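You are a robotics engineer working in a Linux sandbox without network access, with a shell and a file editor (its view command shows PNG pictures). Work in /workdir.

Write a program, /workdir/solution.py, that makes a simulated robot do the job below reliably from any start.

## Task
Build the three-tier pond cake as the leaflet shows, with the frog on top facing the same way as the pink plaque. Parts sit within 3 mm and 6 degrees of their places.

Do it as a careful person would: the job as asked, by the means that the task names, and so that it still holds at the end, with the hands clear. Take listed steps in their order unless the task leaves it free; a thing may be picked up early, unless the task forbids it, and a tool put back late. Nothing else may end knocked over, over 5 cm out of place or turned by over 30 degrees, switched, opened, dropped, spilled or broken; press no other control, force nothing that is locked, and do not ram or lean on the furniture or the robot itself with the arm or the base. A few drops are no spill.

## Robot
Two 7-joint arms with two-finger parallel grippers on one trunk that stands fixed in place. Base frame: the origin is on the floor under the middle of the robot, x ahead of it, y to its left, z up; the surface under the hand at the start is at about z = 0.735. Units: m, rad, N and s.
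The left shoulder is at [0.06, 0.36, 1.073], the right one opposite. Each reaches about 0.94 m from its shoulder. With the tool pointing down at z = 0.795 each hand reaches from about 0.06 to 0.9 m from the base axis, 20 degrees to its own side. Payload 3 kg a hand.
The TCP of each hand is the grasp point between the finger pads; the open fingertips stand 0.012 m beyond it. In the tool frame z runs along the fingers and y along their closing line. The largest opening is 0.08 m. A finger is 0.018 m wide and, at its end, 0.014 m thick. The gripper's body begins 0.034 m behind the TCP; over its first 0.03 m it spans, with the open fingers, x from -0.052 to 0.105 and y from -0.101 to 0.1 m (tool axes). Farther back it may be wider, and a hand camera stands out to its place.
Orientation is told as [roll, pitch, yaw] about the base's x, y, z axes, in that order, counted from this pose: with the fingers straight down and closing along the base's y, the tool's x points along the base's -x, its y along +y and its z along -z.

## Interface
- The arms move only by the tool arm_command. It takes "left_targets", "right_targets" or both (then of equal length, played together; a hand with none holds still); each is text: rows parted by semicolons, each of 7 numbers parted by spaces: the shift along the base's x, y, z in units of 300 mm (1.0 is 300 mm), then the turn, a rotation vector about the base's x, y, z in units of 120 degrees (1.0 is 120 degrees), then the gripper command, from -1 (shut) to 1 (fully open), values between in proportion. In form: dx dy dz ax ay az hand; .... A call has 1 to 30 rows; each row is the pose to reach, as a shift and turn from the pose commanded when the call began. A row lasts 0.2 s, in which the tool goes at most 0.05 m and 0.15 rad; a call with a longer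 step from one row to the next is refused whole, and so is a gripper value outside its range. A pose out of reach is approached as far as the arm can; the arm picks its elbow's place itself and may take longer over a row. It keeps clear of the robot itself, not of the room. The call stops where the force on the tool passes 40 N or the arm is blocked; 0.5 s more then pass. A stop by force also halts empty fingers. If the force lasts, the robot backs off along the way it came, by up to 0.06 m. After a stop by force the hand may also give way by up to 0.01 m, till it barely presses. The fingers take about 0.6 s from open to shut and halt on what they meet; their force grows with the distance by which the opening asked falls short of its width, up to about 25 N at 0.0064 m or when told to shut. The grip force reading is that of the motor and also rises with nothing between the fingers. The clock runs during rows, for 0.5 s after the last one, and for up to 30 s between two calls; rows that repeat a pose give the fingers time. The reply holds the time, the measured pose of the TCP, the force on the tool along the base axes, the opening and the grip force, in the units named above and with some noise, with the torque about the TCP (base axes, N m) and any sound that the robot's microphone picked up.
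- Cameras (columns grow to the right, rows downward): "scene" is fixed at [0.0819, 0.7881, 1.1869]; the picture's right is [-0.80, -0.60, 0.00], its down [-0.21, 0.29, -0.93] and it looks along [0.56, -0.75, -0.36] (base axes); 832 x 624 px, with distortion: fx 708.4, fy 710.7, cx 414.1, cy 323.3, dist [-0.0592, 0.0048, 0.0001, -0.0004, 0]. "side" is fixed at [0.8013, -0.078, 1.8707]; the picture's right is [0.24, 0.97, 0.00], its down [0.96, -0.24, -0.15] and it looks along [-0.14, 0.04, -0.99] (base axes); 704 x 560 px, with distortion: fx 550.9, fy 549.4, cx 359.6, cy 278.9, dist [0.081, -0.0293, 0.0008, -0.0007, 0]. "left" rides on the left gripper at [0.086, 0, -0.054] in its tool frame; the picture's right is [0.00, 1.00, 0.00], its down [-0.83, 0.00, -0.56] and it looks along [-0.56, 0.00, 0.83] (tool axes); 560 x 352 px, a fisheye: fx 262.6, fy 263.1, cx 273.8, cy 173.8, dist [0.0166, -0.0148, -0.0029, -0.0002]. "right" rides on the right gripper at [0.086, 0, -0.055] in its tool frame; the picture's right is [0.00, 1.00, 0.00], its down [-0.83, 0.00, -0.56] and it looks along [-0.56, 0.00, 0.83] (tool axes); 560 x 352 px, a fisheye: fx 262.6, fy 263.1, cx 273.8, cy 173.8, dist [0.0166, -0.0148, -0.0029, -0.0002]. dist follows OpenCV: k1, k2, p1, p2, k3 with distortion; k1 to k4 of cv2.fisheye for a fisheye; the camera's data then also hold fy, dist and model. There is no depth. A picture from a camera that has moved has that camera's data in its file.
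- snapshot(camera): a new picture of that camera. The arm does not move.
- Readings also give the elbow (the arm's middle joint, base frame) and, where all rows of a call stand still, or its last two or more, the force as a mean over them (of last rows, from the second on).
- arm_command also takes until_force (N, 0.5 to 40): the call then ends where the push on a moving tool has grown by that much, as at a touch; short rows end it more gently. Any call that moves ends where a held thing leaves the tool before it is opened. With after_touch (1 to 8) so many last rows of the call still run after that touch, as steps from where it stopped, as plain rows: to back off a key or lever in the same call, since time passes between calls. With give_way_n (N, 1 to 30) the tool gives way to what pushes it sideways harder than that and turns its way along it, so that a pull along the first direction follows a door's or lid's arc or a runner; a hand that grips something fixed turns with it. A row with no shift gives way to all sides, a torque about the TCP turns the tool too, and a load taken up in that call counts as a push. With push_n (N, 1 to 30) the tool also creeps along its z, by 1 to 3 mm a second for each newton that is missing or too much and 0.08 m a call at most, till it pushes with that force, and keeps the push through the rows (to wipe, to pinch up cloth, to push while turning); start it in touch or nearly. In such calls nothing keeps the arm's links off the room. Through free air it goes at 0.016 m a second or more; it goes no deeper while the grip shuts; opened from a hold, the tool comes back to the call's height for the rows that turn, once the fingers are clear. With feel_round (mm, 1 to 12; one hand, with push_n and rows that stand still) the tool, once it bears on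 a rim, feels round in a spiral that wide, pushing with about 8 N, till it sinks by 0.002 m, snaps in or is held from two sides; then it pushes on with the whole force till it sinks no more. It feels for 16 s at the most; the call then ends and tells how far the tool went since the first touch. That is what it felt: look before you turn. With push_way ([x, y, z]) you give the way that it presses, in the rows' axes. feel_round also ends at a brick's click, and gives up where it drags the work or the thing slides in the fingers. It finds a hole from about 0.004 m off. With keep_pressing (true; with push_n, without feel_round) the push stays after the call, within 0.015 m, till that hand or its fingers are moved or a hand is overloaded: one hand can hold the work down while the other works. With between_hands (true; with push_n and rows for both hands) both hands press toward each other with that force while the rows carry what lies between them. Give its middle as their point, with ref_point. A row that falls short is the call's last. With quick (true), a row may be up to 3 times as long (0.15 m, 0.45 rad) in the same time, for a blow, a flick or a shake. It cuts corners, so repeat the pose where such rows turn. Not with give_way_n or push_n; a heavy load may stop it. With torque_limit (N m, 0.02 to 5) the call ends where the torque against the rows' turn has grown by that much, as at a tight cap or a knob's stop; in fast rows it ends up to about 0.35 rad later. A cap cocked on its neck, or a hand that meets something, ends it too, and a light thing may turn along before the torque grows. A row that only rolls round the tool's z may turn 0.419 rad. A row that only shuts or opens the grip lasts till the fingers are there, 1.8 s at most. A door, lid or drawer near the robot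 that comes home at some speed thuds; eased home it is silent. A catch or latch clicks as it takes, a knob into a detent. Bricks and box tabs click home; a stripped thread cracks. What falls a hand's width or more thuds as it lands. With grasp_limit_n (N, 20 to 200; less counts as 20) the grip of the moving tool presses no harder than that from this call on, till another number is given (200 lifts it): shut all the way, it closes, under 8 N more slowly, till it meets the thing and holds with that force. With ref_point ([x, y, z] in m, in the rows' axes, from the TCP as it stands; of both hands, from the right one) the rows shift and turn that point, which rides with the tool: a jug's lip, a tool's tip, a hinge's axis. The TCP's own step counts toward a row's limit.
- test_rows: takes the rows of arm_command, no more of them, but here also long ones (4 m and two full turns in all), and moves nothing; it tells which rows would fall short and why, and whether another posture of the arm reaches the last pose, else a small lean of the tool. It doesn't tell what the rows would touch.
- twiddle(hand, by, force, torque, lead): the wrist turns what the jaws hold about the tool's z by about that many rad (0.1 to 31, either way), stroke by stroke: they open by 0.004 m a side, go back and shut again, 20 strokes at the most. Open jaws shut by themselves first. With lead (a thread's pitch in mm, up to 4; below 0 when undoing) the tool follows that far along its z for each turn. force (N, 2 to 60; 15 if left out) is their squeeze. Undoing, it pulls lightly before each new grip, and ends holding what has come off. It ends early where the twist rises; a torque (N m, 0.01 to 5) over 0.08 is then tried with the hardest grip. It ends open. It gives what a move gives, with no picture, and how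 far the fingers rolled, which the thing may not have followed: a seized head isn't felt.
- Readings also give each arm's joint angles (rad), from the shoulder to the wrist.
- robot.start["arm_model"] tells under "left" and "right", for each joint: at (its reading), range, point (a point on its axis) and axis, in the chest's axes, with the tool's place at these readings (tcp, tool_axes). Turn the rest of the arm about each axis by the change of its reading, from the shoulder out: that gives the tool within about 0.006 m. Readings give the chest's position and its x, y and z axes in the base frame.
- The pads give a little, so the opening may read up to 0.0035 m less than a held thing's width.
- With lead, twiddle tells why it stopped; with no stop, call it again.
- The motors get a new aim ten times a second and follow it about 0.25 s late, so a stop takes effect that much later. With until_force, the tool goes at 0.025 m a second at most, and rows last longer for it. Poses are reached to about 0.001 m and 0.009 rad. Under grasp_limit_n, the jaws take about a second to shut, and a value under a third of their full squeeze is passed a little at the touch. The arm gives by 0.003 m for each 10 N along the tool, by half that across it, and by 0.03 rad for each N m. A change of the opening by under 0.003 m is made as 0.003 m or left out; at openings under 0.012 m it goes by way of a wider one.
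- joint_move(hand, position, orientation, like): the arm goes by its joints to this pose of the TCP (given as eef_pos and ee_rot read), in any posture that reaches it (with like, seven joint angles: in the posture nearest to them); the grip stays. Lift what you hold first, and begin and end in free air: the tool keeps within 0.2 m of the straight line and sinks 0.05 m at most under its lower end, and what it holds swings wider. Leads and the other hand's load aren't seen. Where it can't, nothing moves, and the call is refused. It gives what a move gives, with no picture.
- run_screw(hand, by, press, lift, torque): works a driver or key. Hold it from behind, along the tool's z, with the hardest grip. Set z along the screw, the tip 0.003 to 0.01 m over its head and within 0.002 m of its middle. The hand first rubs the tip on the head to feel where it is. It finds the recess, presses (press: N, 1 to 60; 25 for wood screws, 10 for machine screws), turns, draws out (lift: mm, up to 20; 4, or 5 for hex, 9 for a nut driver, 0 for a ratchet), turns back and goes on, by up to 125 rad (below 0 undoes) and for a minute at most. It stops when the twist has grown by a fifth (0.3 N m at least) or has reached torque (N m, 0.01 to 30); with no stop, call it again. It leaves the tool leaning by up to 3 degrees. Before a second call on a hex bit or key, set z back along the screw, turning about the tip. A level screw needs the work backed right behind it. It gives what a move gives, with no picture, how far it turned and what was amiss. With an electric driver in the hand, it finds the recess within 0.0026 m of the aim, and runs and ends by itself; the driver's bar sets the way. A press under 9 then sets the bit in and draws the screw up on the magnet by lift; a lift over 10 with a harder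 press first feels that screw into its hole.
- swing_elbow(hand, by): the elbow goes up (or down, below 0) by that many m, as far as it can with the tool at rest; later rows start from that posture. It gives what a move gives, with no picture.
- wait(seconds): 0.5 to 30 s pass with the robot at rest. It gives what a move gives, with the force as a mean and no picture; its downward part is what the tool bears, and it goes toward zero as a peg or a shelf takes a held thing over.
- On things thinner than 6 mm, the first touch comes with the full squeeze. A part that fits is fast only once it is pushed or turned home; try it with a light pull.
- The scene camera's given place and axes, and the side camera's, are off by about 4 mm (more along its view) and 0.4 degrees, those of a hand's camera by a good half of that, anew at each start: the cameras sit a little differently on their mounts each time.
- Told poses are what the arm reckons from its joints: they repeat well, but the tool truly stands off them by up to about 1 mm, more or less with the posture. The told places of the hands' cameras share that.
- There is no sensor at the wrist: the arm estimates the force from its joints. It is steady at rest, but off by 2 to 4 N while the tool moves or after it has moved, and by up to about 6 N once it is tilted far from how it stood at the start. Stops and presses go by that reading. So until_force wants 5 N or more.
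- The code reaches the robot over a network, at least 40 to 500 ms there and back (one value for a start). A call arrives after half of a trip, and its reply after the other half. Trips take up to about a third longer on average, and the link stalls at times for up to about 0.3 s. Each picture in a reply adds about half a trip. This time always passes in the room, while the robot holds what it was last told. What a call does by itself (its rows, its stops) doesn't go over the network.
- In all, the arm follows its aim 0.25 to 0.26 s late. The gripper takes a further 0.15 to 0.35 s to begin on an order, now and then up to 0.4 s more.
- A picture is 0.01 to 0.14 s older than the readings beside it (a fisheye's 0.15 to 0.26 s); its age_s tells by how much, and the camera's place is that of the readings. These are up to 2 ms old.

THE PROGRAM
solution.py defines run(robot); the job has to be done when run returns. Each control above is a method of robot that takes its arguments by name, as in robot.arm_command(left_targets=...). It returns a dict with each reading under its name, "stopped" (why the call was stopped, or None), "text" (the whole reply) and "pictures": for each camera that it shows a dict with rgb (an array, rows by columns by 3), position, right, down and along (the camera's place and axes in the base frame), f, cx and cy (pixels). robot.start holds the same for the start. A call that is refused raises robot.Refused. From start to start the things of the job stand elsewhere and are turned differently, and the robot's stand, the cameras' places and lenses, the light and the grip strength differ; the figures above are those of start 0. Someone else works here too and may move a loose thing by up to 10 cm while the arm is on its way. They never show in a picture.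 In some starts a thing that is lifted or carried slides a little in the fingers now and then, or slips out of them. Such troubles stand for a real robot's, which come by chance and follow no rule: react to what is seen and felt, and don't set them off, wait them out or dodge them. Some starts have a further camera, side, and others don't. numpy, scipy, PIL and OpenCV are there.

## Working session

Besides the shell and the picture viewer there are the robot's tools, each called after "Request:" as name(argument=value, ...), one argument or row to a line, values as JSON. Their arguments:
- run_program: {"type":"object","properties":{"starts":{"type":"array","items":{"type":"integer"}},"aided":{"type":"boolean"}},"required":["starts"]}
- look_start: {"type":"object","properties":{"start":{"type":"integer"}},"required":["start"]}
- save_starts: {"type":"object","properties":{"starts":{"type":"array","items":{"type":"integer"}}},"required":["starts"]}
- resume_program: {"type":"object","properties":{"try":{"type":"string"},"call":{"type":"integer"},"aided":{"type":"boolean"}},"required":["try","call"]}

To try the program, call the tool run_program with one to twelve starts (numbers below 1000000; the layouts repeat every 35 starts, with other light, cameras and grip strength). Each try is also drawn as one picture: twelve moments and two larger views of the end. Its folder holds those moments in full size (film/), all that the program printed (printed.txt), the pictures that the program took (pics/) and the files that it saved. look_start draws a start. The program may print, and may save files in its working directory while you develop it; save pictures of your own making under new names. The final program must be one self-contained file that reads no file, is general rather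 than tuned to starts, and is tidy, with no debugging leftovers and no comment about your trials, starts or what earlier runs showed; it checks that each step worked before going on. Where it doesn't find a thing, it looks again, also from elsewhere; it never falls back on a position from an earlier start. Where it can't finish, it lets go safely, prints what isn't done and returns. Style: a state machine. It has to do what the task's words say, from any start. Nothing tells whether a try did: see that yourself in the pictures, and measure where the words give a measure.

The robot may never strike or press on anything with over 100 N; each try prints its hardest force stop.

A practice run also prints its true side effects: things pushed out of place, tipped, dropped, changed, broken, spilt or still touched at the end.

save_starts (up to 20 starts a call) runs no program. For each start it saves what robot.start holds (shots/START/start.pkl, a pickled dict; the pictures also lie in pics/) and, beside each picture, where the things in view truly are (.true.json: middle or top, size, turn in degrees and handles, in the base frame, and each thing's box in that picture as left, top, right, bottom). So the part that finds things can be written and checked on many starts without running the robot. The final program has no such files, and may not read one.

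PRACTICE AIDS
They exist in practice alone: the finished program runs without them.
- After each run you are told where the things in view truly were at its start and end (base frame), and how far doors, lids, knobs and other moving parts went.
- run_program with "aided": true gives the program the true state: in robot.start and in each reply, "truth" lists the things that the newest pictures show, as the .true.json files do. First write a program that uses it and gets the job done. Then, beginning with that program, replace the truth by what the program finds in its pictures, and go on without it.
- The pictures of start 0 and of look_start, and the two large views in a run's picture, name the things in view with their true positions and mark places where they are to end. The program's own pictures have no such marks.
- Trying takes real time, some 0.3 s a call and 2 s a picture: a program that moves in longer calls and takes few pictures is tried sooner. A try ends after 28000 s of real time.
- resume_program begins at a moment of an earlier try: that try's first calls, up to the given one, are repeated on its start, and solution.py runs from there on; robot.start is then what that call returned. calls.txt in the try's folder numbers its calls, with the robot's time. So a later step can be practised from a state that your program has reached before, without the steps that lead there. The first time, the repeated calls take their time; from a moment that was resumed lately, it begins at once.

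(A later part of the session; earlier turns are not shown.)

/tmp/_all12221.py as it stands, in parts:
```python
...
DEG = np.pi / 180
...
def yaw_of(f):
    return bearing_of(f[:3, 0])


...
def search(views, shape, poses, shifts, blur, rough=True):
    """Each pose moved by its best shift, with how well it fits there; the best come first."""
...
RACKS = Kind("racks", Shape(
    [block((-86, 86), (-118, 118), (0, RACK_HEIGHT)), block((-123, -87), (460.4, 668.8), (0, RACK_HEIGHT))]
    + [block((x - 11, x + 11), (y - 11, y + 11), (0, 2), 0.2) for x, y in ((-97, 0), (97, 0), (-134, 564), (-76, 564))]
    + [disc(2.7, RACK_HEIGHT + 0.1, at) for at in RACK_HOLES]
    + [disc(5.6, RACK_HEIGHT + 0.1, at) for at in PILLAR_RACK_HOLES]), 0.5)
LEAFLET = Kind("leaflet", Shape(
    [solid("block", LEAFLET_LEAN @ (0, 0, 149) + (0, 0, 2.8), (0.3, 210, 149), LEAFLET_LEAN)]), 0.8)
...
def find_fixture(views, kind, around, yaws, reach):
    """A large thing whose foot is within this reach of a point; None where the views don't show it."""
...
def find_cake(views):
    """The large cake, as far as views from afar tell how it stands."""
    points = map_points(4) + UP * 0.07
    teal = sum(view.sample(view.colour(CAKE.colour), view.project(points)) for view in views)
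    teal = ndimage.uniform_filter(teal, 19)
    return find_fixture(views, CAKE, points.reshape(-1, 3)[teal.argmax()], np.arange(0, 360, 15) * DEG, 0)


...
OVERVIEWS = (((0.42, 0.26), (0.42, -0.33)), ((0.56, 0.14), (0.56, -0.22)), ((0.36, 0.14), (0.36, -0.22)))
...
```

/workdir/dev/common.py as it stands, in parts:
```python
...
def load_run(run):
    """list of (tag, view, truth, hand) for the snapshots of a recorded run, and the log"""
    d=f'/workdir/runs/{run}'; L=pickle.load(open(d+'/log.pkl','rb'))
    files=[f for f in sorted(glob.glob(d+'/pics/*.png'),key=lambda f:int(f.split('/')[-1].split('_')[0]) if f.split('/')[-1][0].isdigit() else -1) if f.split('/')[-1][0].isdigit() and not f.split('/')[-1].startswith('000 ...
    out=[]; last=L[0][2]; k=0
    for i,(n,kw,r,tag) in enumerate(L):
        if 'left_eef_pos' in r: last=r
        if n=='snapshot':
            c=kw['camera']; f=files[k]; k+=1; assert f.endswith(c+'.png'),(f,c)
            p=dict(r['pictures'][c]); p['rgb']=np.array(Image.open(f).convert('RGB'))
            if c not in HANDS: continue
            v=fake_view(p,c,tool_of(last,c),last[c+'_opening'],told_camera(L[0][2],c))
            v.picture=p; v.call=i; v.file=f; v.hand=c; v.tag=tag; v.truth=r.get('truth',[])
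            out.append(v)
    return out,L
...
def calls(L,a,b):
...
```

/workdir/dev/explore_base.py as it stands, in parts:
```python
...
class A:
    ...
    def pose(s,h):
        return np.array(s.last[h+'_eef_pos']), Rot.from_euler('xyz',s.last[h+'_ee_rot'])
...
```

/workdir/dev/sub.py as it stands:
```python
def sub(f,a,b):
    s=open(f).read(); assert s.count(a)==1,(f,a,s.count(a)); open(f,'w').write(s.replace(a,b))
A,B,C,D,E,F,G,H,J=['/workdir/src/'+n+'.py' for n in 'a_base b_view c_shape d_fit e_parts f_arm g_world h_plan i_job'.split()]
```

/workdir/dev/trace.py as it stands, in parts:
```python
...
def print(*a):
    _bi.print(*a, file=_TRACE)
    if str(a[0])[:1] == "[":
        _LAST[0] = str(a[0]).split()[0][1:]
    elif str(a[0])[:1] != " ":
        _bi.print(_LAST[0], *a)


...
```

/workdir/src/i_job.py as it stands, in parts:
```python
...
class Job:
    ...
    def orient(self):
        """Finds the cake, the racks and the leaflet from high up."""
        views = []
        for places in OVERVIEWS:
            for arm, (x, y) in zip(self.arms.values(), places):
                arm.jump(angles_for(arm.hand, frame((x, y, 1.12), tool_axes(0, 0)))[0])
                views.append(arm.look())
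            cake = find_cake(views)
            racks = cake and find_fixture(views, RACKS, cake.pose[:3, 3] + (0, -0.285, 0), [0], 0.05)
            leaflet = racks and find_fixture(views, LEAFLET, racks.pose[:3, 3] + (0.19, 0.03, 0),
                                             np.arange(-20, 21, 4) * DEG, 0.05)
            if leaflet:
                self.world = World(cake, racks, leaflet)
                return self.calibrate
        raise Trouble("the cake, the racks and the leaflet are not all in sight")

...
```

```bash
cd /workdir; export OPENBLAS_NUM_THREADS=1; cp -r src /tmp/src_ctx_e; PYTHONPATH=dev python - <<'EOF'
from sub import *
sub(J,'''        """Finds the cake, the racks and the leaflet from high up."""
        views = []
        for places in OVERVIEWS:
''','''        """Finds the cake from high up, the racks to its right and the leaflet behind those, in a widening search."""
        views, yaws = [], np.arange(-20, 21, 4) * DEG
        for places, reach in zip(OVERVIEWS, (0.05, 0.15, 0.25)):
''')
sub(J,'''            racks = cake and find_fixture(views, RACKS, cake.pose[:3, 3] + (0, -0.285, 0), [0], 0.05)
            leaflet = racks and find_fixture(views, LEAFLET, racks.pose[:3, 3] + (0.19, 0.03, 0),
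                                             np.arange(-20, 21, 4) * DEG, 0.05)
''','''            racks = cake and find_fixture(views, RACKS, cake.pose[:3, 3] + (0, -0.285, 0), yaws, reach)
            leaflet = racks and find_fixture(views, LEAFLET, racks.pose[:3, 3] + (0.19, 0.03, 0), yaws, reach)
''')
EOF
cd dev; cat > t_fix.py <<'EOF'
from common import *
yaws=np.arange(-20,21,4)*DEG
for k,d in enumerate(sorted(glob.glob('/workdir/runs/02[2-5]_*'))):
    run=d.split('/')[-1]
    V,L=load_run(run); views=[v for v in V if v.tag[0]=='orient']
    T=[L[v.call][2]['state']['things'] for v in V][-1]
    cake=find_cake(views); out=[]
    for reach in (0.05,0.25)[:1+(k%6==0)]:
        t0=time.time()
        racks=find_fixture(views,RACKS,cake.pose[:3,3]+(0,-0.285,0),yaws,reach)
        leaf=find_fixture(views,LEAFLET,racks.pose[:3,3]+(0.19,0.03,0),yaws,reach)
        out.append(' '.join(f"{np.round((t.pose-T[i][1])[:2,3]*1000)} {np.degrees(yaw_of(t.pose)-yaw_of(T[i][1])):.1f}" for i,t in ((1,racks),(2,leaf)))+f' {time.time()-t0:.0f}s')
    print(run,*out,sep=' | ')
EOF
python t_fix.py
```

```text
022_start37 | [-3. -3.] -0.4 [ 0. -2.] -0.1 2s | [-3. -3.] -0.4 [ 0. -2.] -0.1 21s
022_start38 | [-1.  2.] -0.0 [-2.  1.] -0.7 2s
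022_start61 | [-5. -3.] -0.3 [ 1. -1.] 1.8 2s
022_start66 | [ 1. -4.] 0.0 [ 3. -6.] 0.4 2s
022_start67 | [-1. -4.] 0.1 [ 2. -5.] 0.5 2s
022_start69 | [-4.  1.] -0.3 [-3. -1.] 1.1 2s
022_start88 | [-2. -1.] 0.0 [-1.  0.] 0.3 2s | [-2. -1.] 0.0 [-1.  0.] 0.3 19s
022_start92 | [-4. -2.] -0.1 [-3. -2.] 0.7 2s
023_start103 | [-1. -0.] -0.4 [ 2. -0.] 0.5 2s
023_start108 | [-2. -3.] 0.1 [-1. -3.] 0.1 2s
023_start111 | [-1. -1.] -0.2 [ 1. -2.] 0.1 2s
023_start122 | [-1. -3.] -0.0 [2. 1.] 0.9 2s
023_start127 | [-4. -3.] -0.2 [-1. -5.] 0.6 2s | [-4. -3.] -0.2 [-1. -5.] 0.6 20s
023_start129 | [-4. -1.] -0.5 [-4. -0.] 0.0 2s
023_start138 | [-1. -0.] 0.3 [-1. -2.] 0.3 2s
023_start96 | [-0. -1.] -0.0 [1. 2.] -0.2 2s
024_start140 | [-3. -3.] 0.0 [ 0. -4.] -0.1 2s
024_start141 | [-2. -2.] -0.2 [-2. -1.] 0.4 2s
024_start142 | [-0.  0.] 0.1 [-1.  1.] 0.1 2s | [-0.  0.] 0.1 [-1.  1.] 0.1 20s
024_start144 | [-2.  1.] 0.2 [-1.  0.] 0.3 2s
024_start145 | [-3. -2.] -0.1 [ 1. -3.] -0.1 2s
024_start147 | [-5. -3.] -0.5 [-4. -3.] -0.4 2s
024_start148 | [-2. -0.] 0.2 [ 0. -4.] 0.4 2s
024_start149 | [3. 1.] 0.7 [ 1. -4.] 1.3 2s
025_start150 | [-0.  0.] 0.2 [-0.  3.] 0.4 2s | [-0.  0.] 0.2 [-0.  3.] 0.4 19s
025_start151 | [-2. -2.] -0.2 [ 1. -2.] -0.0 2s
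025_start152 | [0. 2.] 0.4 [1. 1.] 0.5 2s
025_start153 | [-1. -1.] 0.1 [ 1. -3.] 0.1 2s
025_start154 | [-2. -1.] -0.1 [-1.  0.] 0.1 2s
025_start155 | [-3. -2.] -0.1 [-2.  2.] -0.9 2s
025_start170 | [ 2. -3.] -0.2 [ 3. -4.] -0.1 2s | [ 2. -3.] -0.2 [ 3. -4.] -0.1 19s
025_start174 | [-1.  0.] -0.1 [2. 1.] 0.4 2s
```

```bash
cd /workdir; cat src/*.py > solution.py; python -m py_compile solution.py; wc solution.py; awk 'length>120' solution.py; python - <<'EOF'
import ast,re,collections
s=open('/workdir/solution.py').read(); t=ast.parse(s)
names=collections.Counter(re.findall(r'[A-Za-z_][A-Za-z_0-9]*',re.sub(r'""".*?"""|#[^\n]*','',s,flags=re.S)))
defs=set()
for n in ast.walk(t):
    if isinstance(n,(ast.FunctionDef,ast.ClassDef)): defs.add(n.name)
    if isinstance(n,ast.Name) and isinstance(n.ctx,ast.Store): defs.add(n.id)
    if isinstance(n,ast.Attribute) and isinstance(n.ctx,ast.Store): defs.add(n.attr)
    if isinstance(n,ast.alias): defs.add(n.asname or n.name)
print('once:',[d for d in defs if names[d]<2])
for f in ast.walk(t):
    if isinstance(f,ast.FunctionDef):
        loads={n.id for n in ast.walk(f) if isinstance(n,ast.Name) and isinstance(n.ctx,ast.Load)}
        stores={n.id for n in ast.walk(f) if isinstance(n,ast.Name) and isinstance(n.ctx,ast.Store)}|{a.arg for a in f.args.args}
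        u=stores-loads-{'_','self'}
        if u: print(f.name,u)
import builtins
glob={n.name for n in t.body if isinstance(n,(ast.FunctionDef,ast.ClassDef))}|{x.id for n in t.body if isinstance(n,ast.Assign) for x in ast.walk(n) if isinstance(x,ast.Name) and isinstance(x.ctx,ast.Store)}|{a.asname or a.name for n in t.body if isinstance(n,(ast.Import,ast.ImportFrom)) for a in n.names}
for top in t.body:
    for f in ([top] if isinstance(top,ast.FunctionDef) else [x for x in getattr(top,'body',[]) if isinstance(x,ast.FunctionDef)]):
        local={n.id for n in ast.walk(f) if isinstance(n,ast.Name) and isinstance(n.ctx,ast.Store)}|{a.arg for a in ast.walk(f) if isinstance(a,ast.arg)}|{n.name for n in ast.walk(f) if isinstance(n,(ast.FunctionDef,ast.ExceptHandler))}
        u={n.id for n in ast.walk(f) if isinstance(n,ast.Name) and isinstance(n.ctx,ast.Load)}-local-glob-set(dir(builtins))
        if u: print('undefined',f.name,u)
EOF
grep -n -i "open(\|pickle\|truth\|trial\|debug\|start [0-9]\|print(" solution.py
```

```text
  2176  13614 110472 solution.py
once: []
566:    def footprint(self):
1786:                print(f"Setback: {trouble}")
1841:        print(f"The {part.kind.name} is not where it should be.")
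1961:            print(f"Step {seats[0].step} can't be done: a part is missing or can't be got at.")
2168:            print("Not done: all steps of the leaflet.")
2170:            print(f"Not done: {', '.join(empty)}.")
2172:            print("The pond cake is built.")
```

Request:
run_program(
  starts=[156,157,158,159,160,161,162,163],
  aided=false,
)

```text
start 156: the program ran to its end; ended at 900 s after 522 calls; force stops 0; side effects: none; picture: runs/026_start156/film.png
truly, at the start (base frame, m): large show cake middle [0.532, -0.006, 0.771], turned 88.0 degrees; cake pillar middle [0.73, 0.391, 0.765], turned 117.0 degrees; cake pillar middle [0.509, 0.16, 0.765], turned 12.0 degrees; cake pillar middle [0.494, 0.384, 0.765], turned 60.0 degrees; cake pillar middle [0.749, 0.074, 0.765], turned 75.0 degrees; middle cake tier middle [0.658, 0.217, 0.787], turned 89.0 degrees; small cake tier middle [0.622, 0.363, 0.76], turned 178.0 degrees; lily pad middle [0.53, 0.317, 0.742], turned -132.0 degrees; sugar frog middle [0.345, -0.292, 0.754], turned 18.0 degrees; white sugar lily middle [0.403, -0.351, 0.753], turned 102.0 degrees; pink sugar lily middle [0.352, 0.016, 0.755], turned -13.0 degrees; yellow sugar lily middle [0.359, -0.463, 0.755], turned 1.0 degrees; white sugar lily middle [0.734, -0.308, 0.746], turned -67.0 degrees; yellow sugar lily middle [0.444, -0.184, 0.755], turned -12.0 degrees; white sugar lily middle [0.473, -0.445, 0.753], turned 61.0 degrees; pink sugar lily middle [0.353, -0.352, 0.755], turned 91.0 degrees
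truly, at the end (base frame, m): large show cake middle [0.532, -0.006, 0.771], turned 88.0 degrees; cake pillar middle [0.503, 0.025, 0.821], turned 10.0 degrees; cake pillar middle [0.561, -0.038, 0.821], turned -5.0 degrees; cake pillar middle [0.501, -0.036, 0.821], turned -47.0 degrees; cake pillar middle [0.564, 0.023, 0.821], turned 57.0 degrees; middle cake tier middle [0.532, -0.007, 0.894], turned 87.0 degrees; small cake tier middle [0.533, -0.007, 0.957], turned 177.0 degrees; lily pad middle [0.533, -0.007, 0.975], turned -164.0 degrees; sugar frog middle [0.533, -0.007, 0.99], turned 88.0 degrees; white sugar lily middle [0.531, -0.05, 0.9], turned 176.0 degrees; pink sugar lily middle [0.52, 0.082, 0.811], turned 10.0 degrees; yellow sugar lily middle [0.592, 0.06, 0.811], turned 40.0 degrees; white sugar lily middle [0.575, -0.009, 0.9], turned -48.0 degrees; yellow sugar lily middle [0.587, -0.077, 0.811], turned -140.0 degrees; white sugar lily middle [0.49, -0.004, 0.9], turned -51.0 degrees; pink sugar lily middle [0.621, -0.01, 0.811], turned 115.0 degrees
The pond cake is built.

start 157: the program ran to its end; ended at 823 s after 523 calls; force stops 0; side effects: none; picture: runs/026_start157/film.png
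truly, at the start (base frame, m): large show cake middle [0.685, -0.08, 0.771], turned -90.0 degrees; cake pillar middle [0.526, 0.122, 0.765], turned -9.0 degrees; cake pillar middle [0.667, 0.248, 0.765], turned 152.0 degrees; cake pillar middle [0.504, 0.178, 0.765], turned 129.0 degrees; cake pillar middle [0.67, 0.139, 0.765], turned 98.0 degrees; middle cake tier middle [0.828, 0.187, 0.787], turned 59.0 degrees; small cake tier middle [0.924, 0.348, 0.76], turned 13.0 degrees; lily pad middle [0.507, 0.274, 0.742], turned 139.0 degrees; sugar frog middle [0.499, -0.206, 0.754], turned 125.0 degrees; white sugar lily middle [0.51, -0.301, 0.753], turned 129.0 degrees; pink sugar lily middle [0.534, -0.389, 0.755], turned -41.0 degrees; yellow sugar lily middle [0.638, -0.516, 0.755], turned -9.0 degrees; white sugar lily middle [0.544, -0.479, 0.753], turned -97.0 degrees; yellow sugar lily middle [0.507, -0.096, 0.755], turned -42.0 degrees; white sugar lily middle [0.8, -0.304, 0.753], turned -65.0 degrees; pink sugar lily middle [0.769, -0.567, 0.755], turned 93.0 degrees
truly, at the end (base frame, m): large show cake middle [0.685, -0.08, 0.771], turned -90.0 degrees; cake pillar middle [0.716, -0.05, 0.821], turned -10.0 degrees; cake pillar middle [0.655, -0.111, 0.821], turned 122.0 degrees; cake pillar middle [0.716, -0.111, 0.821], turned 84.0 degrees; cake pillar middle [0.655, -0.05, 0.821], turned 68.0 degrees; middle cake tier middle [0.685, -0.08, 0.894], turned 0.0 degrees; small cake tier middle [0.685, -0.08, 0.957], turned 13.0 degrees; lily pad middle [0.685, -0.08, 0.975], turned 6.0 degrees; sugar frog middle [0.685, -0.08, 0.99], turned -89.0 degrees; white sugar lily middle [0.686, -0.037, 0.9], turned -153.0 degrees; pink sugar lily middle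 [0.701, 0.008, 0.811], turned 57.0 degrees; yellow sugar lily middle [0.628, -0.148, 0.811], turned 87.0 degrees; white sugar lily middle [0.728, -0.08, 0.9], turned -92.0 degrees; yellow sugar lily middle [0.628, -0.012, 0.811], turned -78.0 degrees; white sugar lily middle [0.642, -0.08, 0.9], turned -64.0 degrees; pink sugar lily middle [0.701, -0.167, 0.811], turned -107.0 degrees
The lily pad is not where it should be.
The pond cake is built.

start 158: the program ran to its end; ended at 802 s after 518 calls; force stops 0; side effects: none; picture: runs/026_start158/film.png
truly, at the start (base frame, m): large show cake middle [0.528, -0.02, 0.771], turned -89.0 degrees; cake pillar middle [0.714, 0.148, 0.765], turned 86.0 degrees; cake pillar middle [0.348, 0.255, 0.745], turned -99.0 degrees; cake pillar middle [0.655, 0.387, 0.765], turned 171.0 degrees; cake pillar middle [0.367, 0.359, 0.765], turned 139.0 degrees; middle cake tier middle [0.56, 0.243, 0.787], turned -71.0 degrees; small cake tier middle [0.789, 0.321, 0.76], turned -130.0 degrees; lily pad middle [0.532, 0.387, 0.742], turned 31.0 degrees; sugar frog middle [0.355, -0.015, 0.754], turned -10.0 degrees; white sugar lily middle [0.595, -0.48, 0.753], turned -19.0 degrees; pink sugar lily middle [0.424, -0.492, 0.755], turned 108.0 degrees; yellow sugar lily middle [0.359, -0.203, 0.755], turned 67.0 degrees; white sugar lily middle [0.404, -0.293, 0.753], turned 36.0 degrees; yellow sugar lily middle [0.336, -0.068, 0.755], turned -179.0 degrees; white sugar lily middle [0.653, -0.403, 0.753], turned -79.0 degrees; pink sugar lily middle [0.353, -0.265, 0.755], turned -117.0 degrees
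truly, at the end (base frame, m): large show cake middle [0.528, -0.02, 0.771], turned -89.0 degrees; cake pillar middle [0.559, -0.049, 0.821], turned 59.0 degrees; cake pillar middle [0.557, 0.011, 0.821], turned -157.0 degrees; cake pillar middle [0.497, 0.01, 0.821], turned 68.0 degrees; cake pillar middle [0.498, -0.051, 0.821], turned 96.0 degrees; middle cake tier middle [0.527, -0.02, 0.894], turned -89.0 degrees; small cake tier middle [0.527, -0.02, 0.957], turned 157.0 degrees; lily pad middle [0.527, -0.02, 0.975], turned 33.0 degrees; sugar frog middle [0.527, -0.02, 0.99], turned -87.0 degrees; white sugar lily middle [0.526, 0.023, 0.9], turned 29.0 degrees; pink sugar lily middle [0.541, 0.068, 0.811], turned 149.0 degrees; yellow sugar lily middle [0.469, 0.047, 0.811], turned 133.0 degrees; white sugar lily middle [0.57, -0.018, 0.9], turned 28.0 degrees; yellow sugar lily middle [0.472, -0.09, 0.811], turned -152.0 degrees; white sugar lily middle [0.528, -0.062, 0.9], turned 13.0 degrees; pink sugar lily middle [0.545, -0.108, 0.811], turned -121.0 degrees
The pillar is not where it should be.
The pond cake is built.

start 159: the program ran to its end; ended at 863 s after 502 calls; force stops 0; side effects: none; picture: runs/026_start159/film.png
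truly, at the start (base frame, m): large show cake middle [0.425, -0.083, 0.771], turned -178.0 degrees; cake pillar middle [0.308, 0.197, 0.765], turned -165.0 degrees; cake pillar middle [0.307, 0.136, 0.765], turned -170.0 degrees; cake pillar middle [0.674, 0.031, 0.765], turned -179.0 degrees; cake pillar middle [0.625, -0.104, 0.765], turned -49.0 degrees; middle cake tier middle [0.585, 0.159, 0.787], turned -75.0 degrees; small cake tier middle [0.603, 0.343, 0.76], turned -46.0 degrees; lily pad middle [0.506, 0.298, 0.742], turned 49.0 degrees; sugar frog middle [0.361, -0.355, 0.754], turned 0.0 degrees; white sugar lily middle [0.618, -0.003, 0.753], turned -151.0 degrees; pink sugar lily middle [0.317, -0.258, 0.755], turned 24.0 degrees; yellow sugar lily middle [0.49, -0.59, 0.755], turned -137.0 degrees; white sugar lily middle [0.441, -0.561, 0.753], turned -60.0 degrees; yellow sugar lily middle [0.3, -0.357, 0.755], turned 48.0 degrees; white sugar lily middle [0.29, -0.411, 0.753], turned 122.0 degrees; pink sugar lily middle [0.34, -0.497, 0.755], turned 132.0 degrees
truly, at the end (base frame, m): large show cake middle [0.425, -0.083, 0.771], turned -178.0 degrees; cake pillar middle [0.396, -0.114, 0.821], turned 167.0 degrees; cake pillar middle [0.456, -0.112, 0.821], turned 161.0 degrees; cake pillar middle [0.454, -0.051, 0.821], turned 168.0 degrees; cake pillar middle [0.393, -0.053, 0.821], turned -32.0 degrees; middle cake tier middle [0.425, -0.082, 0.894], turned -88.0 degrees; small cake tier middle [0.425, -0.082, 0.957], turned -179.0 degrees; lily pad middle [0.425, -0.082, 0.975], turned 6.0 degrees; sugar frog middle [0.425, -0.081, 0.99], turned -177.0 degrees; white sugar lily middle [0.382, -0.084, 0.9], turned -166.0 degrees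; pink sugar lily middle [0.338, -0.102, 0.811], turned -117.0 degrees; yellow sugar lily middle [0.354, -0.028, 0.811], turned -75.0 degrees; white sugar lily middle [0.468, -0.08, 0.9], turned -129.0 degrees; yellow sugar lily middle [0.491, -0.023, 0.811], turned 44.0 degrees; white sugar lily middle [0.427, -0.125, 0.9], turned 45.0 degrees; pink sugar lily middle [0.421, 0.006, 0.811], turned -166.0 degrees
The pond cake is built.

start 160: the program ran to its end; ended at 934 s after 549 calls; force stops 0; side effects: none; picture: runs/026_start160/film.png
truly, at the start (base frame, m): large show cake middle [0.635, -0.08, 0.771], turned -90.0 degrees; cake pillar middle [0.594, 0.296, 0.765], turned -171.0 degrees; cake pillar middle [0.475, -0.007, 0.765], turned 78.0 degrees; cake pillar middle [0.743, 0.132, 0.765], turned -9.0 degrees; cake pillar middle [0.5, 0.223, 0.765], turned -156.0 degrees; middle cake tier middle [0.631, 0.154, 0.787], turned -104.0 degrees; small cake tier middle [0.788, 0.298, 0.76], turned 60.0 degrees; lily pad middle [0.566, 0.362, 0.742], turned -31.0 degrees; sugar frog middle [0.608, -0.583, 0.754], turned -156.0 degrees; white sugar lily middle [0.428, -0.278, 0.753], turned -179.0 degrees; pink sugar lily middle [0.451, -0.132, 0.755], turned -172.0 degrees; yellow sugar lily middle [0.69, -0.557, 0.755], turned 149.0 degrees; white sugar lily middle [0.439, -0.37, 0.753], turned 56.0 degrees; yellow sugar lily middle [0.448, -0.425, 0.755], turned 142.0 degrees; white sugar lily middle [0.476, -0.477, 0.753], turned 170.0 degrees; pink sugar lily middle [0.75, -0.237, 0.755], turned 10.0 degrees
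truly, at the end (base frame, m): large show cake middle [0.635, -0.08, 0.771], turned -90.0 degrees; cake pillar middle [0.605, -0.049, 0.821], turned 145.0 degrees; cake pillar middle [0.666, -0.11, 0.821], turned 94.0 degrees; cake pillar middle [0.665, -0.049, 0.821], turned -24.0 degrees; cake pillar middle [0.605, -0.11, 0.821], turned -171.0 degrees; middle cake tier middle [0.635, -0.079, 0.894], turned -90.0 degrees; small cake tier middle [0.635, -0.08, 0.957], turned 30.0 degrees; lily pad middle [0.636, -0.08, 0.975], turned -149.0 degrees; sugar frog middle [0.635, -0.079, 0.99], turned -90.0 degrees; white sugar lily middle [0.636, -0.123, 0.9], turned -108.0 degrees; pink sugar lily middle [0.65, -0.167, 0.811], turned -15.0 degrees; yellow sugar lily middle [0.578, -0.012, 0.811], turned -168.0 degrees; white sugar lily middle [0.635, -0.036, 0.9], turned 132.0 degrees; yellow sugar lily middle [0.578, -0.148, 0.811], turned -153.0 degrees; white sugar lily middle [0.679, -0.079, 0.9], turned -168.0 degrees; pink sugar lily middle [0.546, -0.08, 0.811], turned 57.0 degrees
The pink lily is not where it should be.
The pond cake is built.

start 161: the program ran to its end; ended at 952 s after 507 calls; force stops 0; side effects: none; picture: runs/026_start161/film.png
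truly, at the start (base frame, m): large show cake middle [0.585, 0.02, 0.771], turned -90.0 degrees; cake pillar middle [0.417, 0.382, 0.765], turned 41.0 degrees; cake pillar middle [0.545, 0.357, 0.765], turned -65.0 degrees; cake pillar middle [0.382, 0.281, 0.765], turned 130.0 degrees; cake pillar middle [0.411, 0.145, 0.765], turned -111.0 degrees; middle cake tier middle [0.727, 0.246, 0.787], turned -88.0 degrees; small cake tier middle [0.631, 0.441, 0.76], turned 54.0 degrees; lily pad middle [0.361, 0.062, 0.742], turned 133.0 degrees; sugar frog middle [0.7, -0.209, 0.754], turned 120.0 degrees; white sugar lily middle [0.375, -0.203, 0.753], turned 60.0 degrees; pink sugar lily middle [0.426, -0.243, 0.755], turned -161.0 degrees; yellow sugar lily middle [0.693, -0.299, 0.755], turned 34.0 degrees; white sugar lily middle [0.666, -0.396, 0.753], turned 161.0 degrees; yellow sugar lily middle [0.395, -0.061, 0.755], turned -40.0 degrees; white sugar lily middle [0.387, -0.154, 0.753], turned -84.0 degrees; pink sugar lily middle [0.4, -0.392, 0.755], turned 132.0 degrees
truly, at the end (base frame, m): large show cake middle [0.585, 0.02, 0.771], turned -90.0 degrees; cake pillar middle [0.555, -0.01, 0.821], turned -5.0 degrees; cake pillar middle [0.616, -0.01, 0.821], turned -110.0 degrees; cake pillar middle [0.616, 0.051, 0.821], turned 116.0 degrees; cake pillar middle [0.555, 0.051, 0.821], turned -125.0 degrees; middle cake tier middle [0.586, 0.021, 0.894], turned -90.0 degrees; small cake tier middle [0.586, 0.021, 0.957], turned -51.0 degrees; lily pad middle [0.585, 0.021, 0.975], turned 148.0 degrees; sugar frog middle [0.585, 0.021, 0.99], turned -90.0 degrees; white sugar lily middle [0.543, 0.021, 0.9], turned 26.0 degrees; pink sugar lily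 middle [0.601, -0.067, 0.811], turned 27.0 degrees; yellow sugar lily middle [0.528, -0.048, 0.811], turned 57.0 degrees; white sugar lily middle [0.586, -0.022, 0.9], turned -63.0 degrees; yellow sugar lily middle [0.528, 0.088, 0.811], turned 12.0 degrees; white sugar lily middle [0.629, 0.021, 0.9], turned -124.0 degrees; pink sugar lily middle [0.496, 0.02, 0.811], turned 162.0 degrees
The pond cake is built.

start 162: the program ran to its end; ended at 876 s after 538 calls; force stops 0; side effects: none; picture: runs/026_start162/film.png
truly, at the start (base frame, m): large show cake middle [0.635, -0.03, 0.771], turned -90.0 degrees; cake pillar middle [0.671, 0.168, 0.765], turned 169.0 degrees; cake pillar middle [0.621, 0.175, 0.765], turned 30.0 degrees; cake pillar middle [0.443, 0.196, 0.765], turned -172.0 degrees; cake pillar middle [0.614, 0.245, 0.765], turned 175.0 degrees; middle cake tier middle [0.807, 0.212, 0.787], turned -10.0 degrees; small cake tier middle [0.813, 0.384, 0.76], turned -72.0 degrees; lily pad middle [0.691, 0.401, 0.742], turned -138.0 degrees; sugar frog middle [0.472, 0.146, 0.754], turned 12.0 degrees; white sugar lily middle [0.621, -0.521, 0.753], turned 140.0 degrees; pink sugar lily middle [0.449, -0.454, 0.755], turned -28.0 degrees; yellow sugar lily middle [0.474, -0.181, 0.755], turned 47.0 degrees; white sugar lily middle [0.49, -0.231, 0.753], turned -139.0 degrees; yellow sugar lily middle [0.753, -0.26, 0.755], turned 89.0 degrees; white sugar lily middle [0.683, -0.173, 0.746], turned -139.0 degrees; pink sugar lily middle [0.692, -0.466, 0.755], turned 94.0 degrees
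truly, at the end (base frame, m): large show cake middle [0.635, -0.03, 0.771], turned -90.0 degrees; cake pillar middle [0.666, 0.001, 0.821], turned 140.0 degrees; cake pillar middle [0.605, 0.001, 0.821], turned 0.0 degrees; cake pillar middle [0.665, -0.061, 0.821], turned 158.0 degrees; cake pillar middle [0.604, -0.06, 0.821], turned 145.0 degrees; middle cake tier middle [0.635, -0.029, 0.894], turned 0.0 degrees; small cake tier middle [0.636, -0.029, 0.957], turned -163.0 degrees; lily pad middle [0.636, -0.03, 0.975], turned 131.0 degrees; sugar frog middle [0.635, -0.03, 0.99], turned -91.0 degrees; white sugar lily middle [0.636, -0.072, 0.9], turned -4.0 degrees; pink sugar lily middle [0.546, -0.03, 0.811], turned 12.0 degrees; yellow sugar lily middle [0.578, 0.038, 0.811], turned 72.0 degrees; white sugar lily middle [0.678, -0.029, 0.9], turned -154.0 degrees; yellow sugar lily middle [0.578, -0.098, 0.811], turned 100.0 degrees; white sugar lily middle [0.636, 0.013, 0.9], turned -7.0 degrees; pink sugar lily middle [0.65, -0.117, 0.811], turned -92.0 degrees
The pond cake is built.

start 163: the program ran to its end; ended at 896 s after 528 calls; force stops 0; side effects: none; picture: runs/026_start163/film.png
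truly, at the start (base frame, m): large show cake middle [0.635, -0.048, 0.771], turned 179.0 degrees; cake pillar middle [0.666, 0.152, 0.765], turned -152.0 degrees; cake pillar middle [0.698, 0.268, 0.765], turned -156.0 degrees; cake pillar middle [0.6, 0.395, 0.765], turned 48.0 degrees; cake pillar middle [0.434, 0.294, 0.765], turned 69.0 degrees; middle cake tier middle [0.87, 0.186, 0.787], turned -6.0 degrees; small cake tier middle [0.86, 0.419, 0.76], turned -7.0 degrees; lily pad middle [0.596, 0.182, 0.742], turned 106.0 degrees; sugar frog middle [0.473, 0.059, 0.754], turned -93.0 degrees; white sugar lily middle [0.805, 0.079, 0.753], turned 10.0 degrees; pink sugar lily middle [0.441, -0.283, 0.755], turned -89.0 degrees; yellow sugar lily middle [0.512, -0.474, 0.755], turned 40.0 degrees; white sugar lily middle [0.701, -0.481, 0.753], turned -112.0 degrees; yellow sugar lily middle [0.46, -0.345, 0.755], turned 169.0 degrees; white sugar lily middle [0.748, -0.23, 0.753], turned -19.0 degrees; pink sugar lily middle [0.6, -0.519, 0.755], turned -141.0 degrees
truly, at the end (base frame, m): large show cake middle [0.635, -0.048, 0.771], turned 179.0 degrees; cake pillar middle [0.605, -0.078, 0.821], turned 177.0 degrees; cake pillar middle [0.666, -0.079, 0.821], turned 172.0 degrees; cake pillar middle [0.667, -0.018, 0.821], turned 78.0 degrees; cake pillar middle [0.606, -0.017, 0.821], turned 37.0 degrees; middle cake tier middle [0.636, -0.048, 0.894], turned -1.0 degrees; small cake tier middle [0.637, -0.048, 0.957], turned 7.0 degrees; lily pad middle [0.636, -0.048, 0.975], turned 60.0 degrees; sugar frog middle [0.637, -0.048, 0.99], turned 180.0 degrees; white sugar lily middle [0.593, -0.047, 0.9], turned -5.0 degrees; pink sugar lily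 middle [0.723, -0.065, 0.811], turned -80.0 degrees; yellow sugar lily middle [0.569, 0.011, 0.811], turned 131.0 degrees; white sugar lily middle [0.638, -0.006, 0.9], turned -49.0 degrees; yellow sugar lily middle [0.705, 0.008, 0.811], turned -139.0 degrees; white sugar lily middle [0.635, -0.091, 0.9], turned 70.0 degrees; pink sugar lily middle [0.547, -0.061, 0.811], turned -64.0 degrees
The pond cake is built.
```

```bash
cd /workdir; ls runs/026_start156 runs/026_start156/pics | head -20; cat > dev/t_end.py <<'EOF'
import sys,glob,cv2,numpy as np
rows=[]
for d in sorted(glob.glob('/workdir/runs/%s_*'%sys.argv[1])):
    if sys.argv[2:] and d.split('start')[-1] not in sys.argv[2:]: continue
    last=cv2.imread(sorted(glob.glob(d+'/film/*.png'))[-1])
    hsv=cv2.cvtColor(last,cv2.COLOR_BGR2HSV); m=((hsv[...,0]>80)&(hsv[...,0]<98)&(hsv[...,1]>90)).astype(np.float32)
    y,x=np.unravel_index(cv2.GaussianBlur(m,(0,0),20).argmax(),m.shape)
    M=np.array([[1.25,0,140-1.25*x],[0,1.25,205-1.25*y]]); a=cv2.warpAffine(last,M,(280,264),flags=cv2.INTER_CUBIC)
    cv2.putText(a,d.split('start')[-1],(3,16),0,0.6,(0,0,255),2)
    fs=sorted([f for f in glob.glob(d+'/pics/*.png') if f.split('/')[-1][0].isdigit()],key=lambda f:int(f.split('/')[-1].split('_')[0]))[-2:]
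    rows.append(np.hstack([a]+[cv2.imread(f)[30:294,150:410] for f in fs]))
if len(rows)%2: rows.append(rows[0]*0)
cv2.imwrite('/workdir/pics/tmp.png',np.vstack([np.hstack(rows[i:i+2]) for i in range(0,len(rows),2)]))
EOF
python dev/t_end.py 026
```

```text
runs/026_start156:
calls.txt
film
film.png
pics
printed.txt
solution.py

runs/026_start156/pics:
000_left.json
000_left.png
000_right.json
000_right.png
000_scene.json
000_scene.png
000_side.json
000_side.png
003_left.json
003_left.png
007_right.json
```

View /workdir/pics/tmp.png

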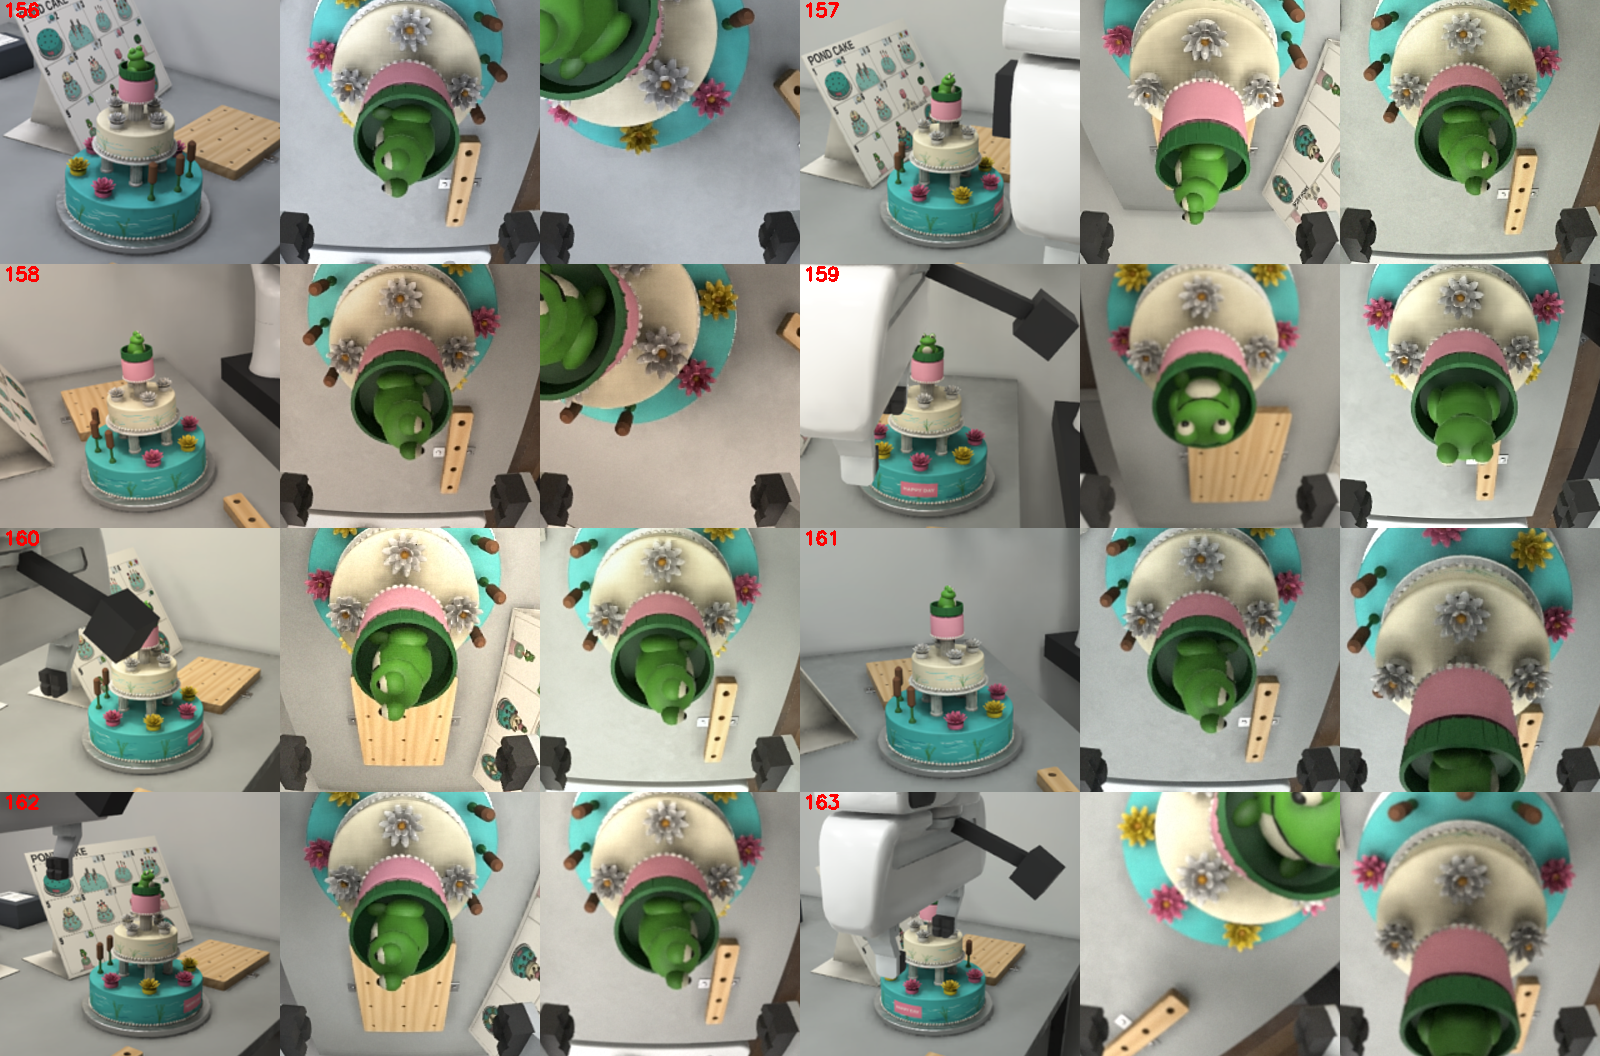

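```bash
cd /workdir; head -c 1200 runs/026_start157/calls.txt; python - <<'EOF'
import cv2,glob,numpy as np
rows=[]
for s in (157,158,159,160):
    fs=sorted(glob.glob(f'/workdir/runs/026_start{s}/film/*.png'))
    ims=[cv2.resize(cv2.imread(f),(400,300),interpolation=cv2.INTER_AREA) for f in fs]
    for i,f in zip(ims,fs): cv2.putText(i,f'{s} '+f.split('/')[-1],(3,16),0,0.5,(0,0,255),1)
    rows.append(np.hstack([ims[k] for k in ((0,4,7,10) if s!=159 else (5,6,7,8))]))
cv2.imwrite('/workdir/pics/tmp.png',np.vstack(rows))
EOF
```

```text
1 2.2 s joint_move
2 3.3 s wait
3 3.4 s snapshot
4 4.8 s joint_move
5 5.9 s wait
6 6.0 s snapshot
7 10.0 s joint_move
8 13.1 s joint_move
9 14.2 s wait
10 14.2 s snapshot
11 17.2 s joint_move
12 18.4 s wait
13 18.4 s snapshot
14 21.9 s joint_move
15 22.9 s wait
16 23.0 s snapshot
17 28.1 s joint_move
18 31.1 s joint_move
19 32.2 s wait
20 32.3 s snapshot
21 35.2 s joint_move
22 36.4 s wait
23 36.5 s snapshot
24 39.8 s joint_move
25 40.9 s wait
26 41.0 s snapshot
27 45.1 s joint_move
28 46.2 s wait
29 46.3 s snapshot
30 48.3 s joint_move
31 49.4 s wait
32 49.5 s snapshot
33 51.1 s joint_move
34 52.2 s wait
35 52.3 s snapshot
36 54.7 s joint_move
37 55.8 s wait
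38 55.9 s snapshot
39 57.6 s joint_move
40 58.7 s wait
41 58.8 s snapshot
42 62.2 s joint_move
43 63.3 s wait
44 63.4 s snapshot
45 66.9 s joint_move
46 70.1 s joint_move
47 71.2 s wait
48 71.3 s snapshot
49 74.2 s joint_move
50 75.3 s wait
51 75.4 s snapshot
52 87.4 s joint_move
53 89.6 s joint_move
54 90.6 s arm_command
55 90.7 s snapshot
56 96.7 s arm_command
57 98.3 s joint_move
58 99.3 s arm_command
59 99.4 s snapshot
60 101.8 s arm_command
61 104.8 s joint_move
62 106.0 s arm_command
63 106.1 s snapshot
64 108.6 s arm_co
```

View /workdir/pics/tmp.png

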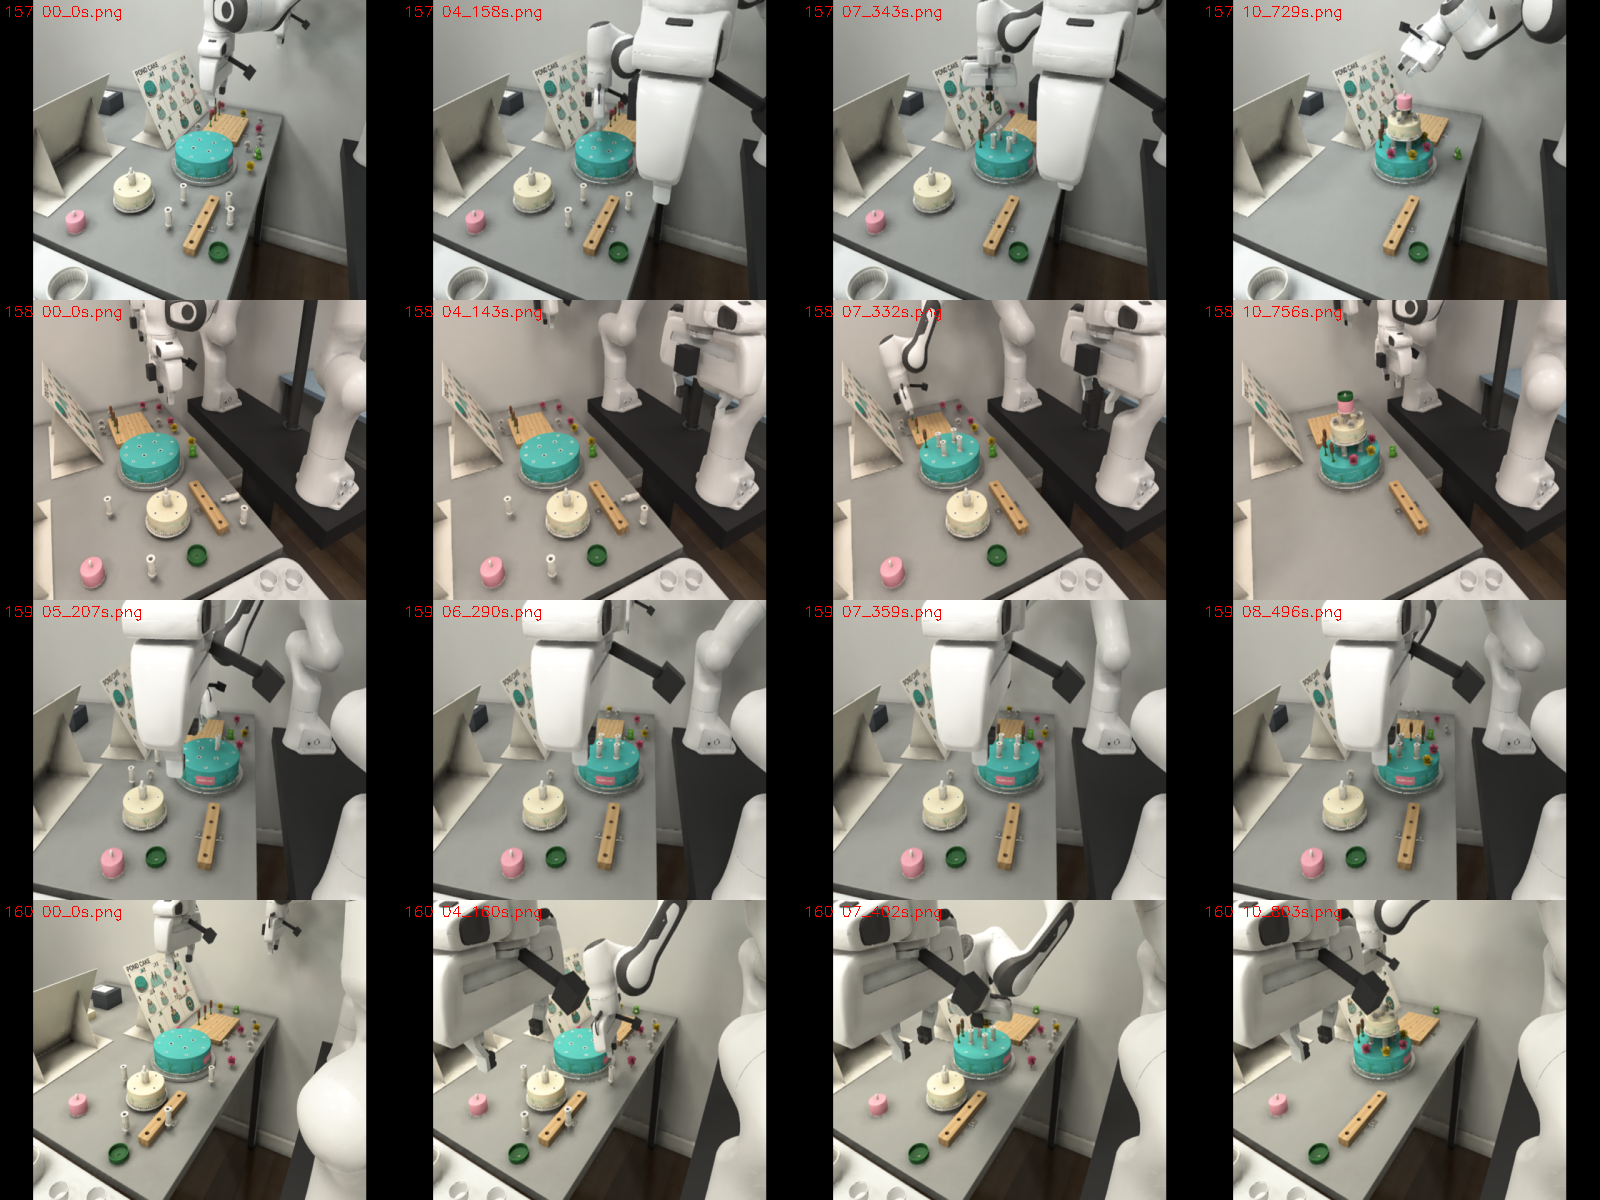

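```bash
cd /workdir; cat > dev/t_pics.py <<'EOF'
import cv2,glob,numpy as np,sys
def tiles(run,a,b,scale=0.5):
    T={int(l.split()[0]):float(l.split()[1]) for l in open(f'/workdir/runs/{run}/calls.txt')}
    out=[]
    for f in sorted(glob.glob(f'/workdir/runs/{run}/pics/*.png')):
        n=int(f.split('/')[-1].split('_')[0])
        if n and a<=T.get(n,-1)<=b:
            im=cv2.resize(cv2.imread(f),None,fx=scale,fy=scale,interpolation=cv2.INTER_AREA); cv2.putText(im,f'{run[9:]} #{n} {T[n]:.0f}s',(3,14),0,0.45,(0,0,255),1); out.append(im)
    return out
A=sys.argv[1:]; ims=[]
for k in range(0,len(A),3): ims+=tiles(A[k],float(A[k+1]),float(A[k+2]),0.45)
ims+=[ims[0]*0]*(-len(ims)%6)
cv2.imwrite('/workdir/pics/tmp.png',np.vstack([np.hstack(ims[i:i+6]) for i in range(0,len(ims),6)])); print(len(ims))
EOF
python dev/t_pics.py 026_start157 729 765 026_start158 143 200 026_start160 402 520
```

```text
30
```

View /workdir/pics/tmp.png

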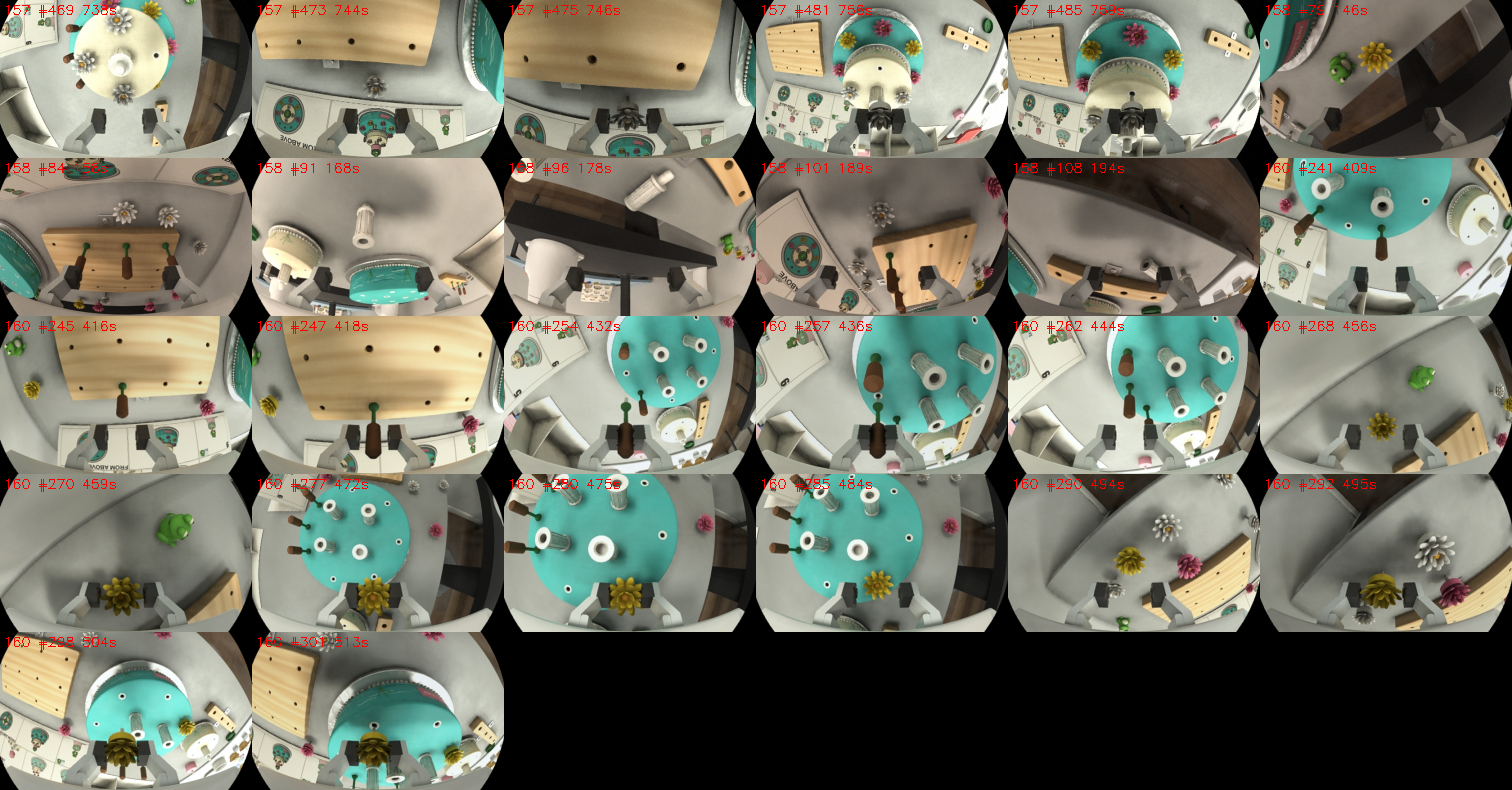

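```bash
cd /workdir; for s in 157 158 160; do tail -1 runs/026_start$s/calls.txt; done; python dev/t_pics.py 026_start157 800 880 026_start158 194 235 026_start160 520 640
```

```text
522 822.6 s joint_move
518 801.7 s joint_move
549 933.8 s joint_move
30
```

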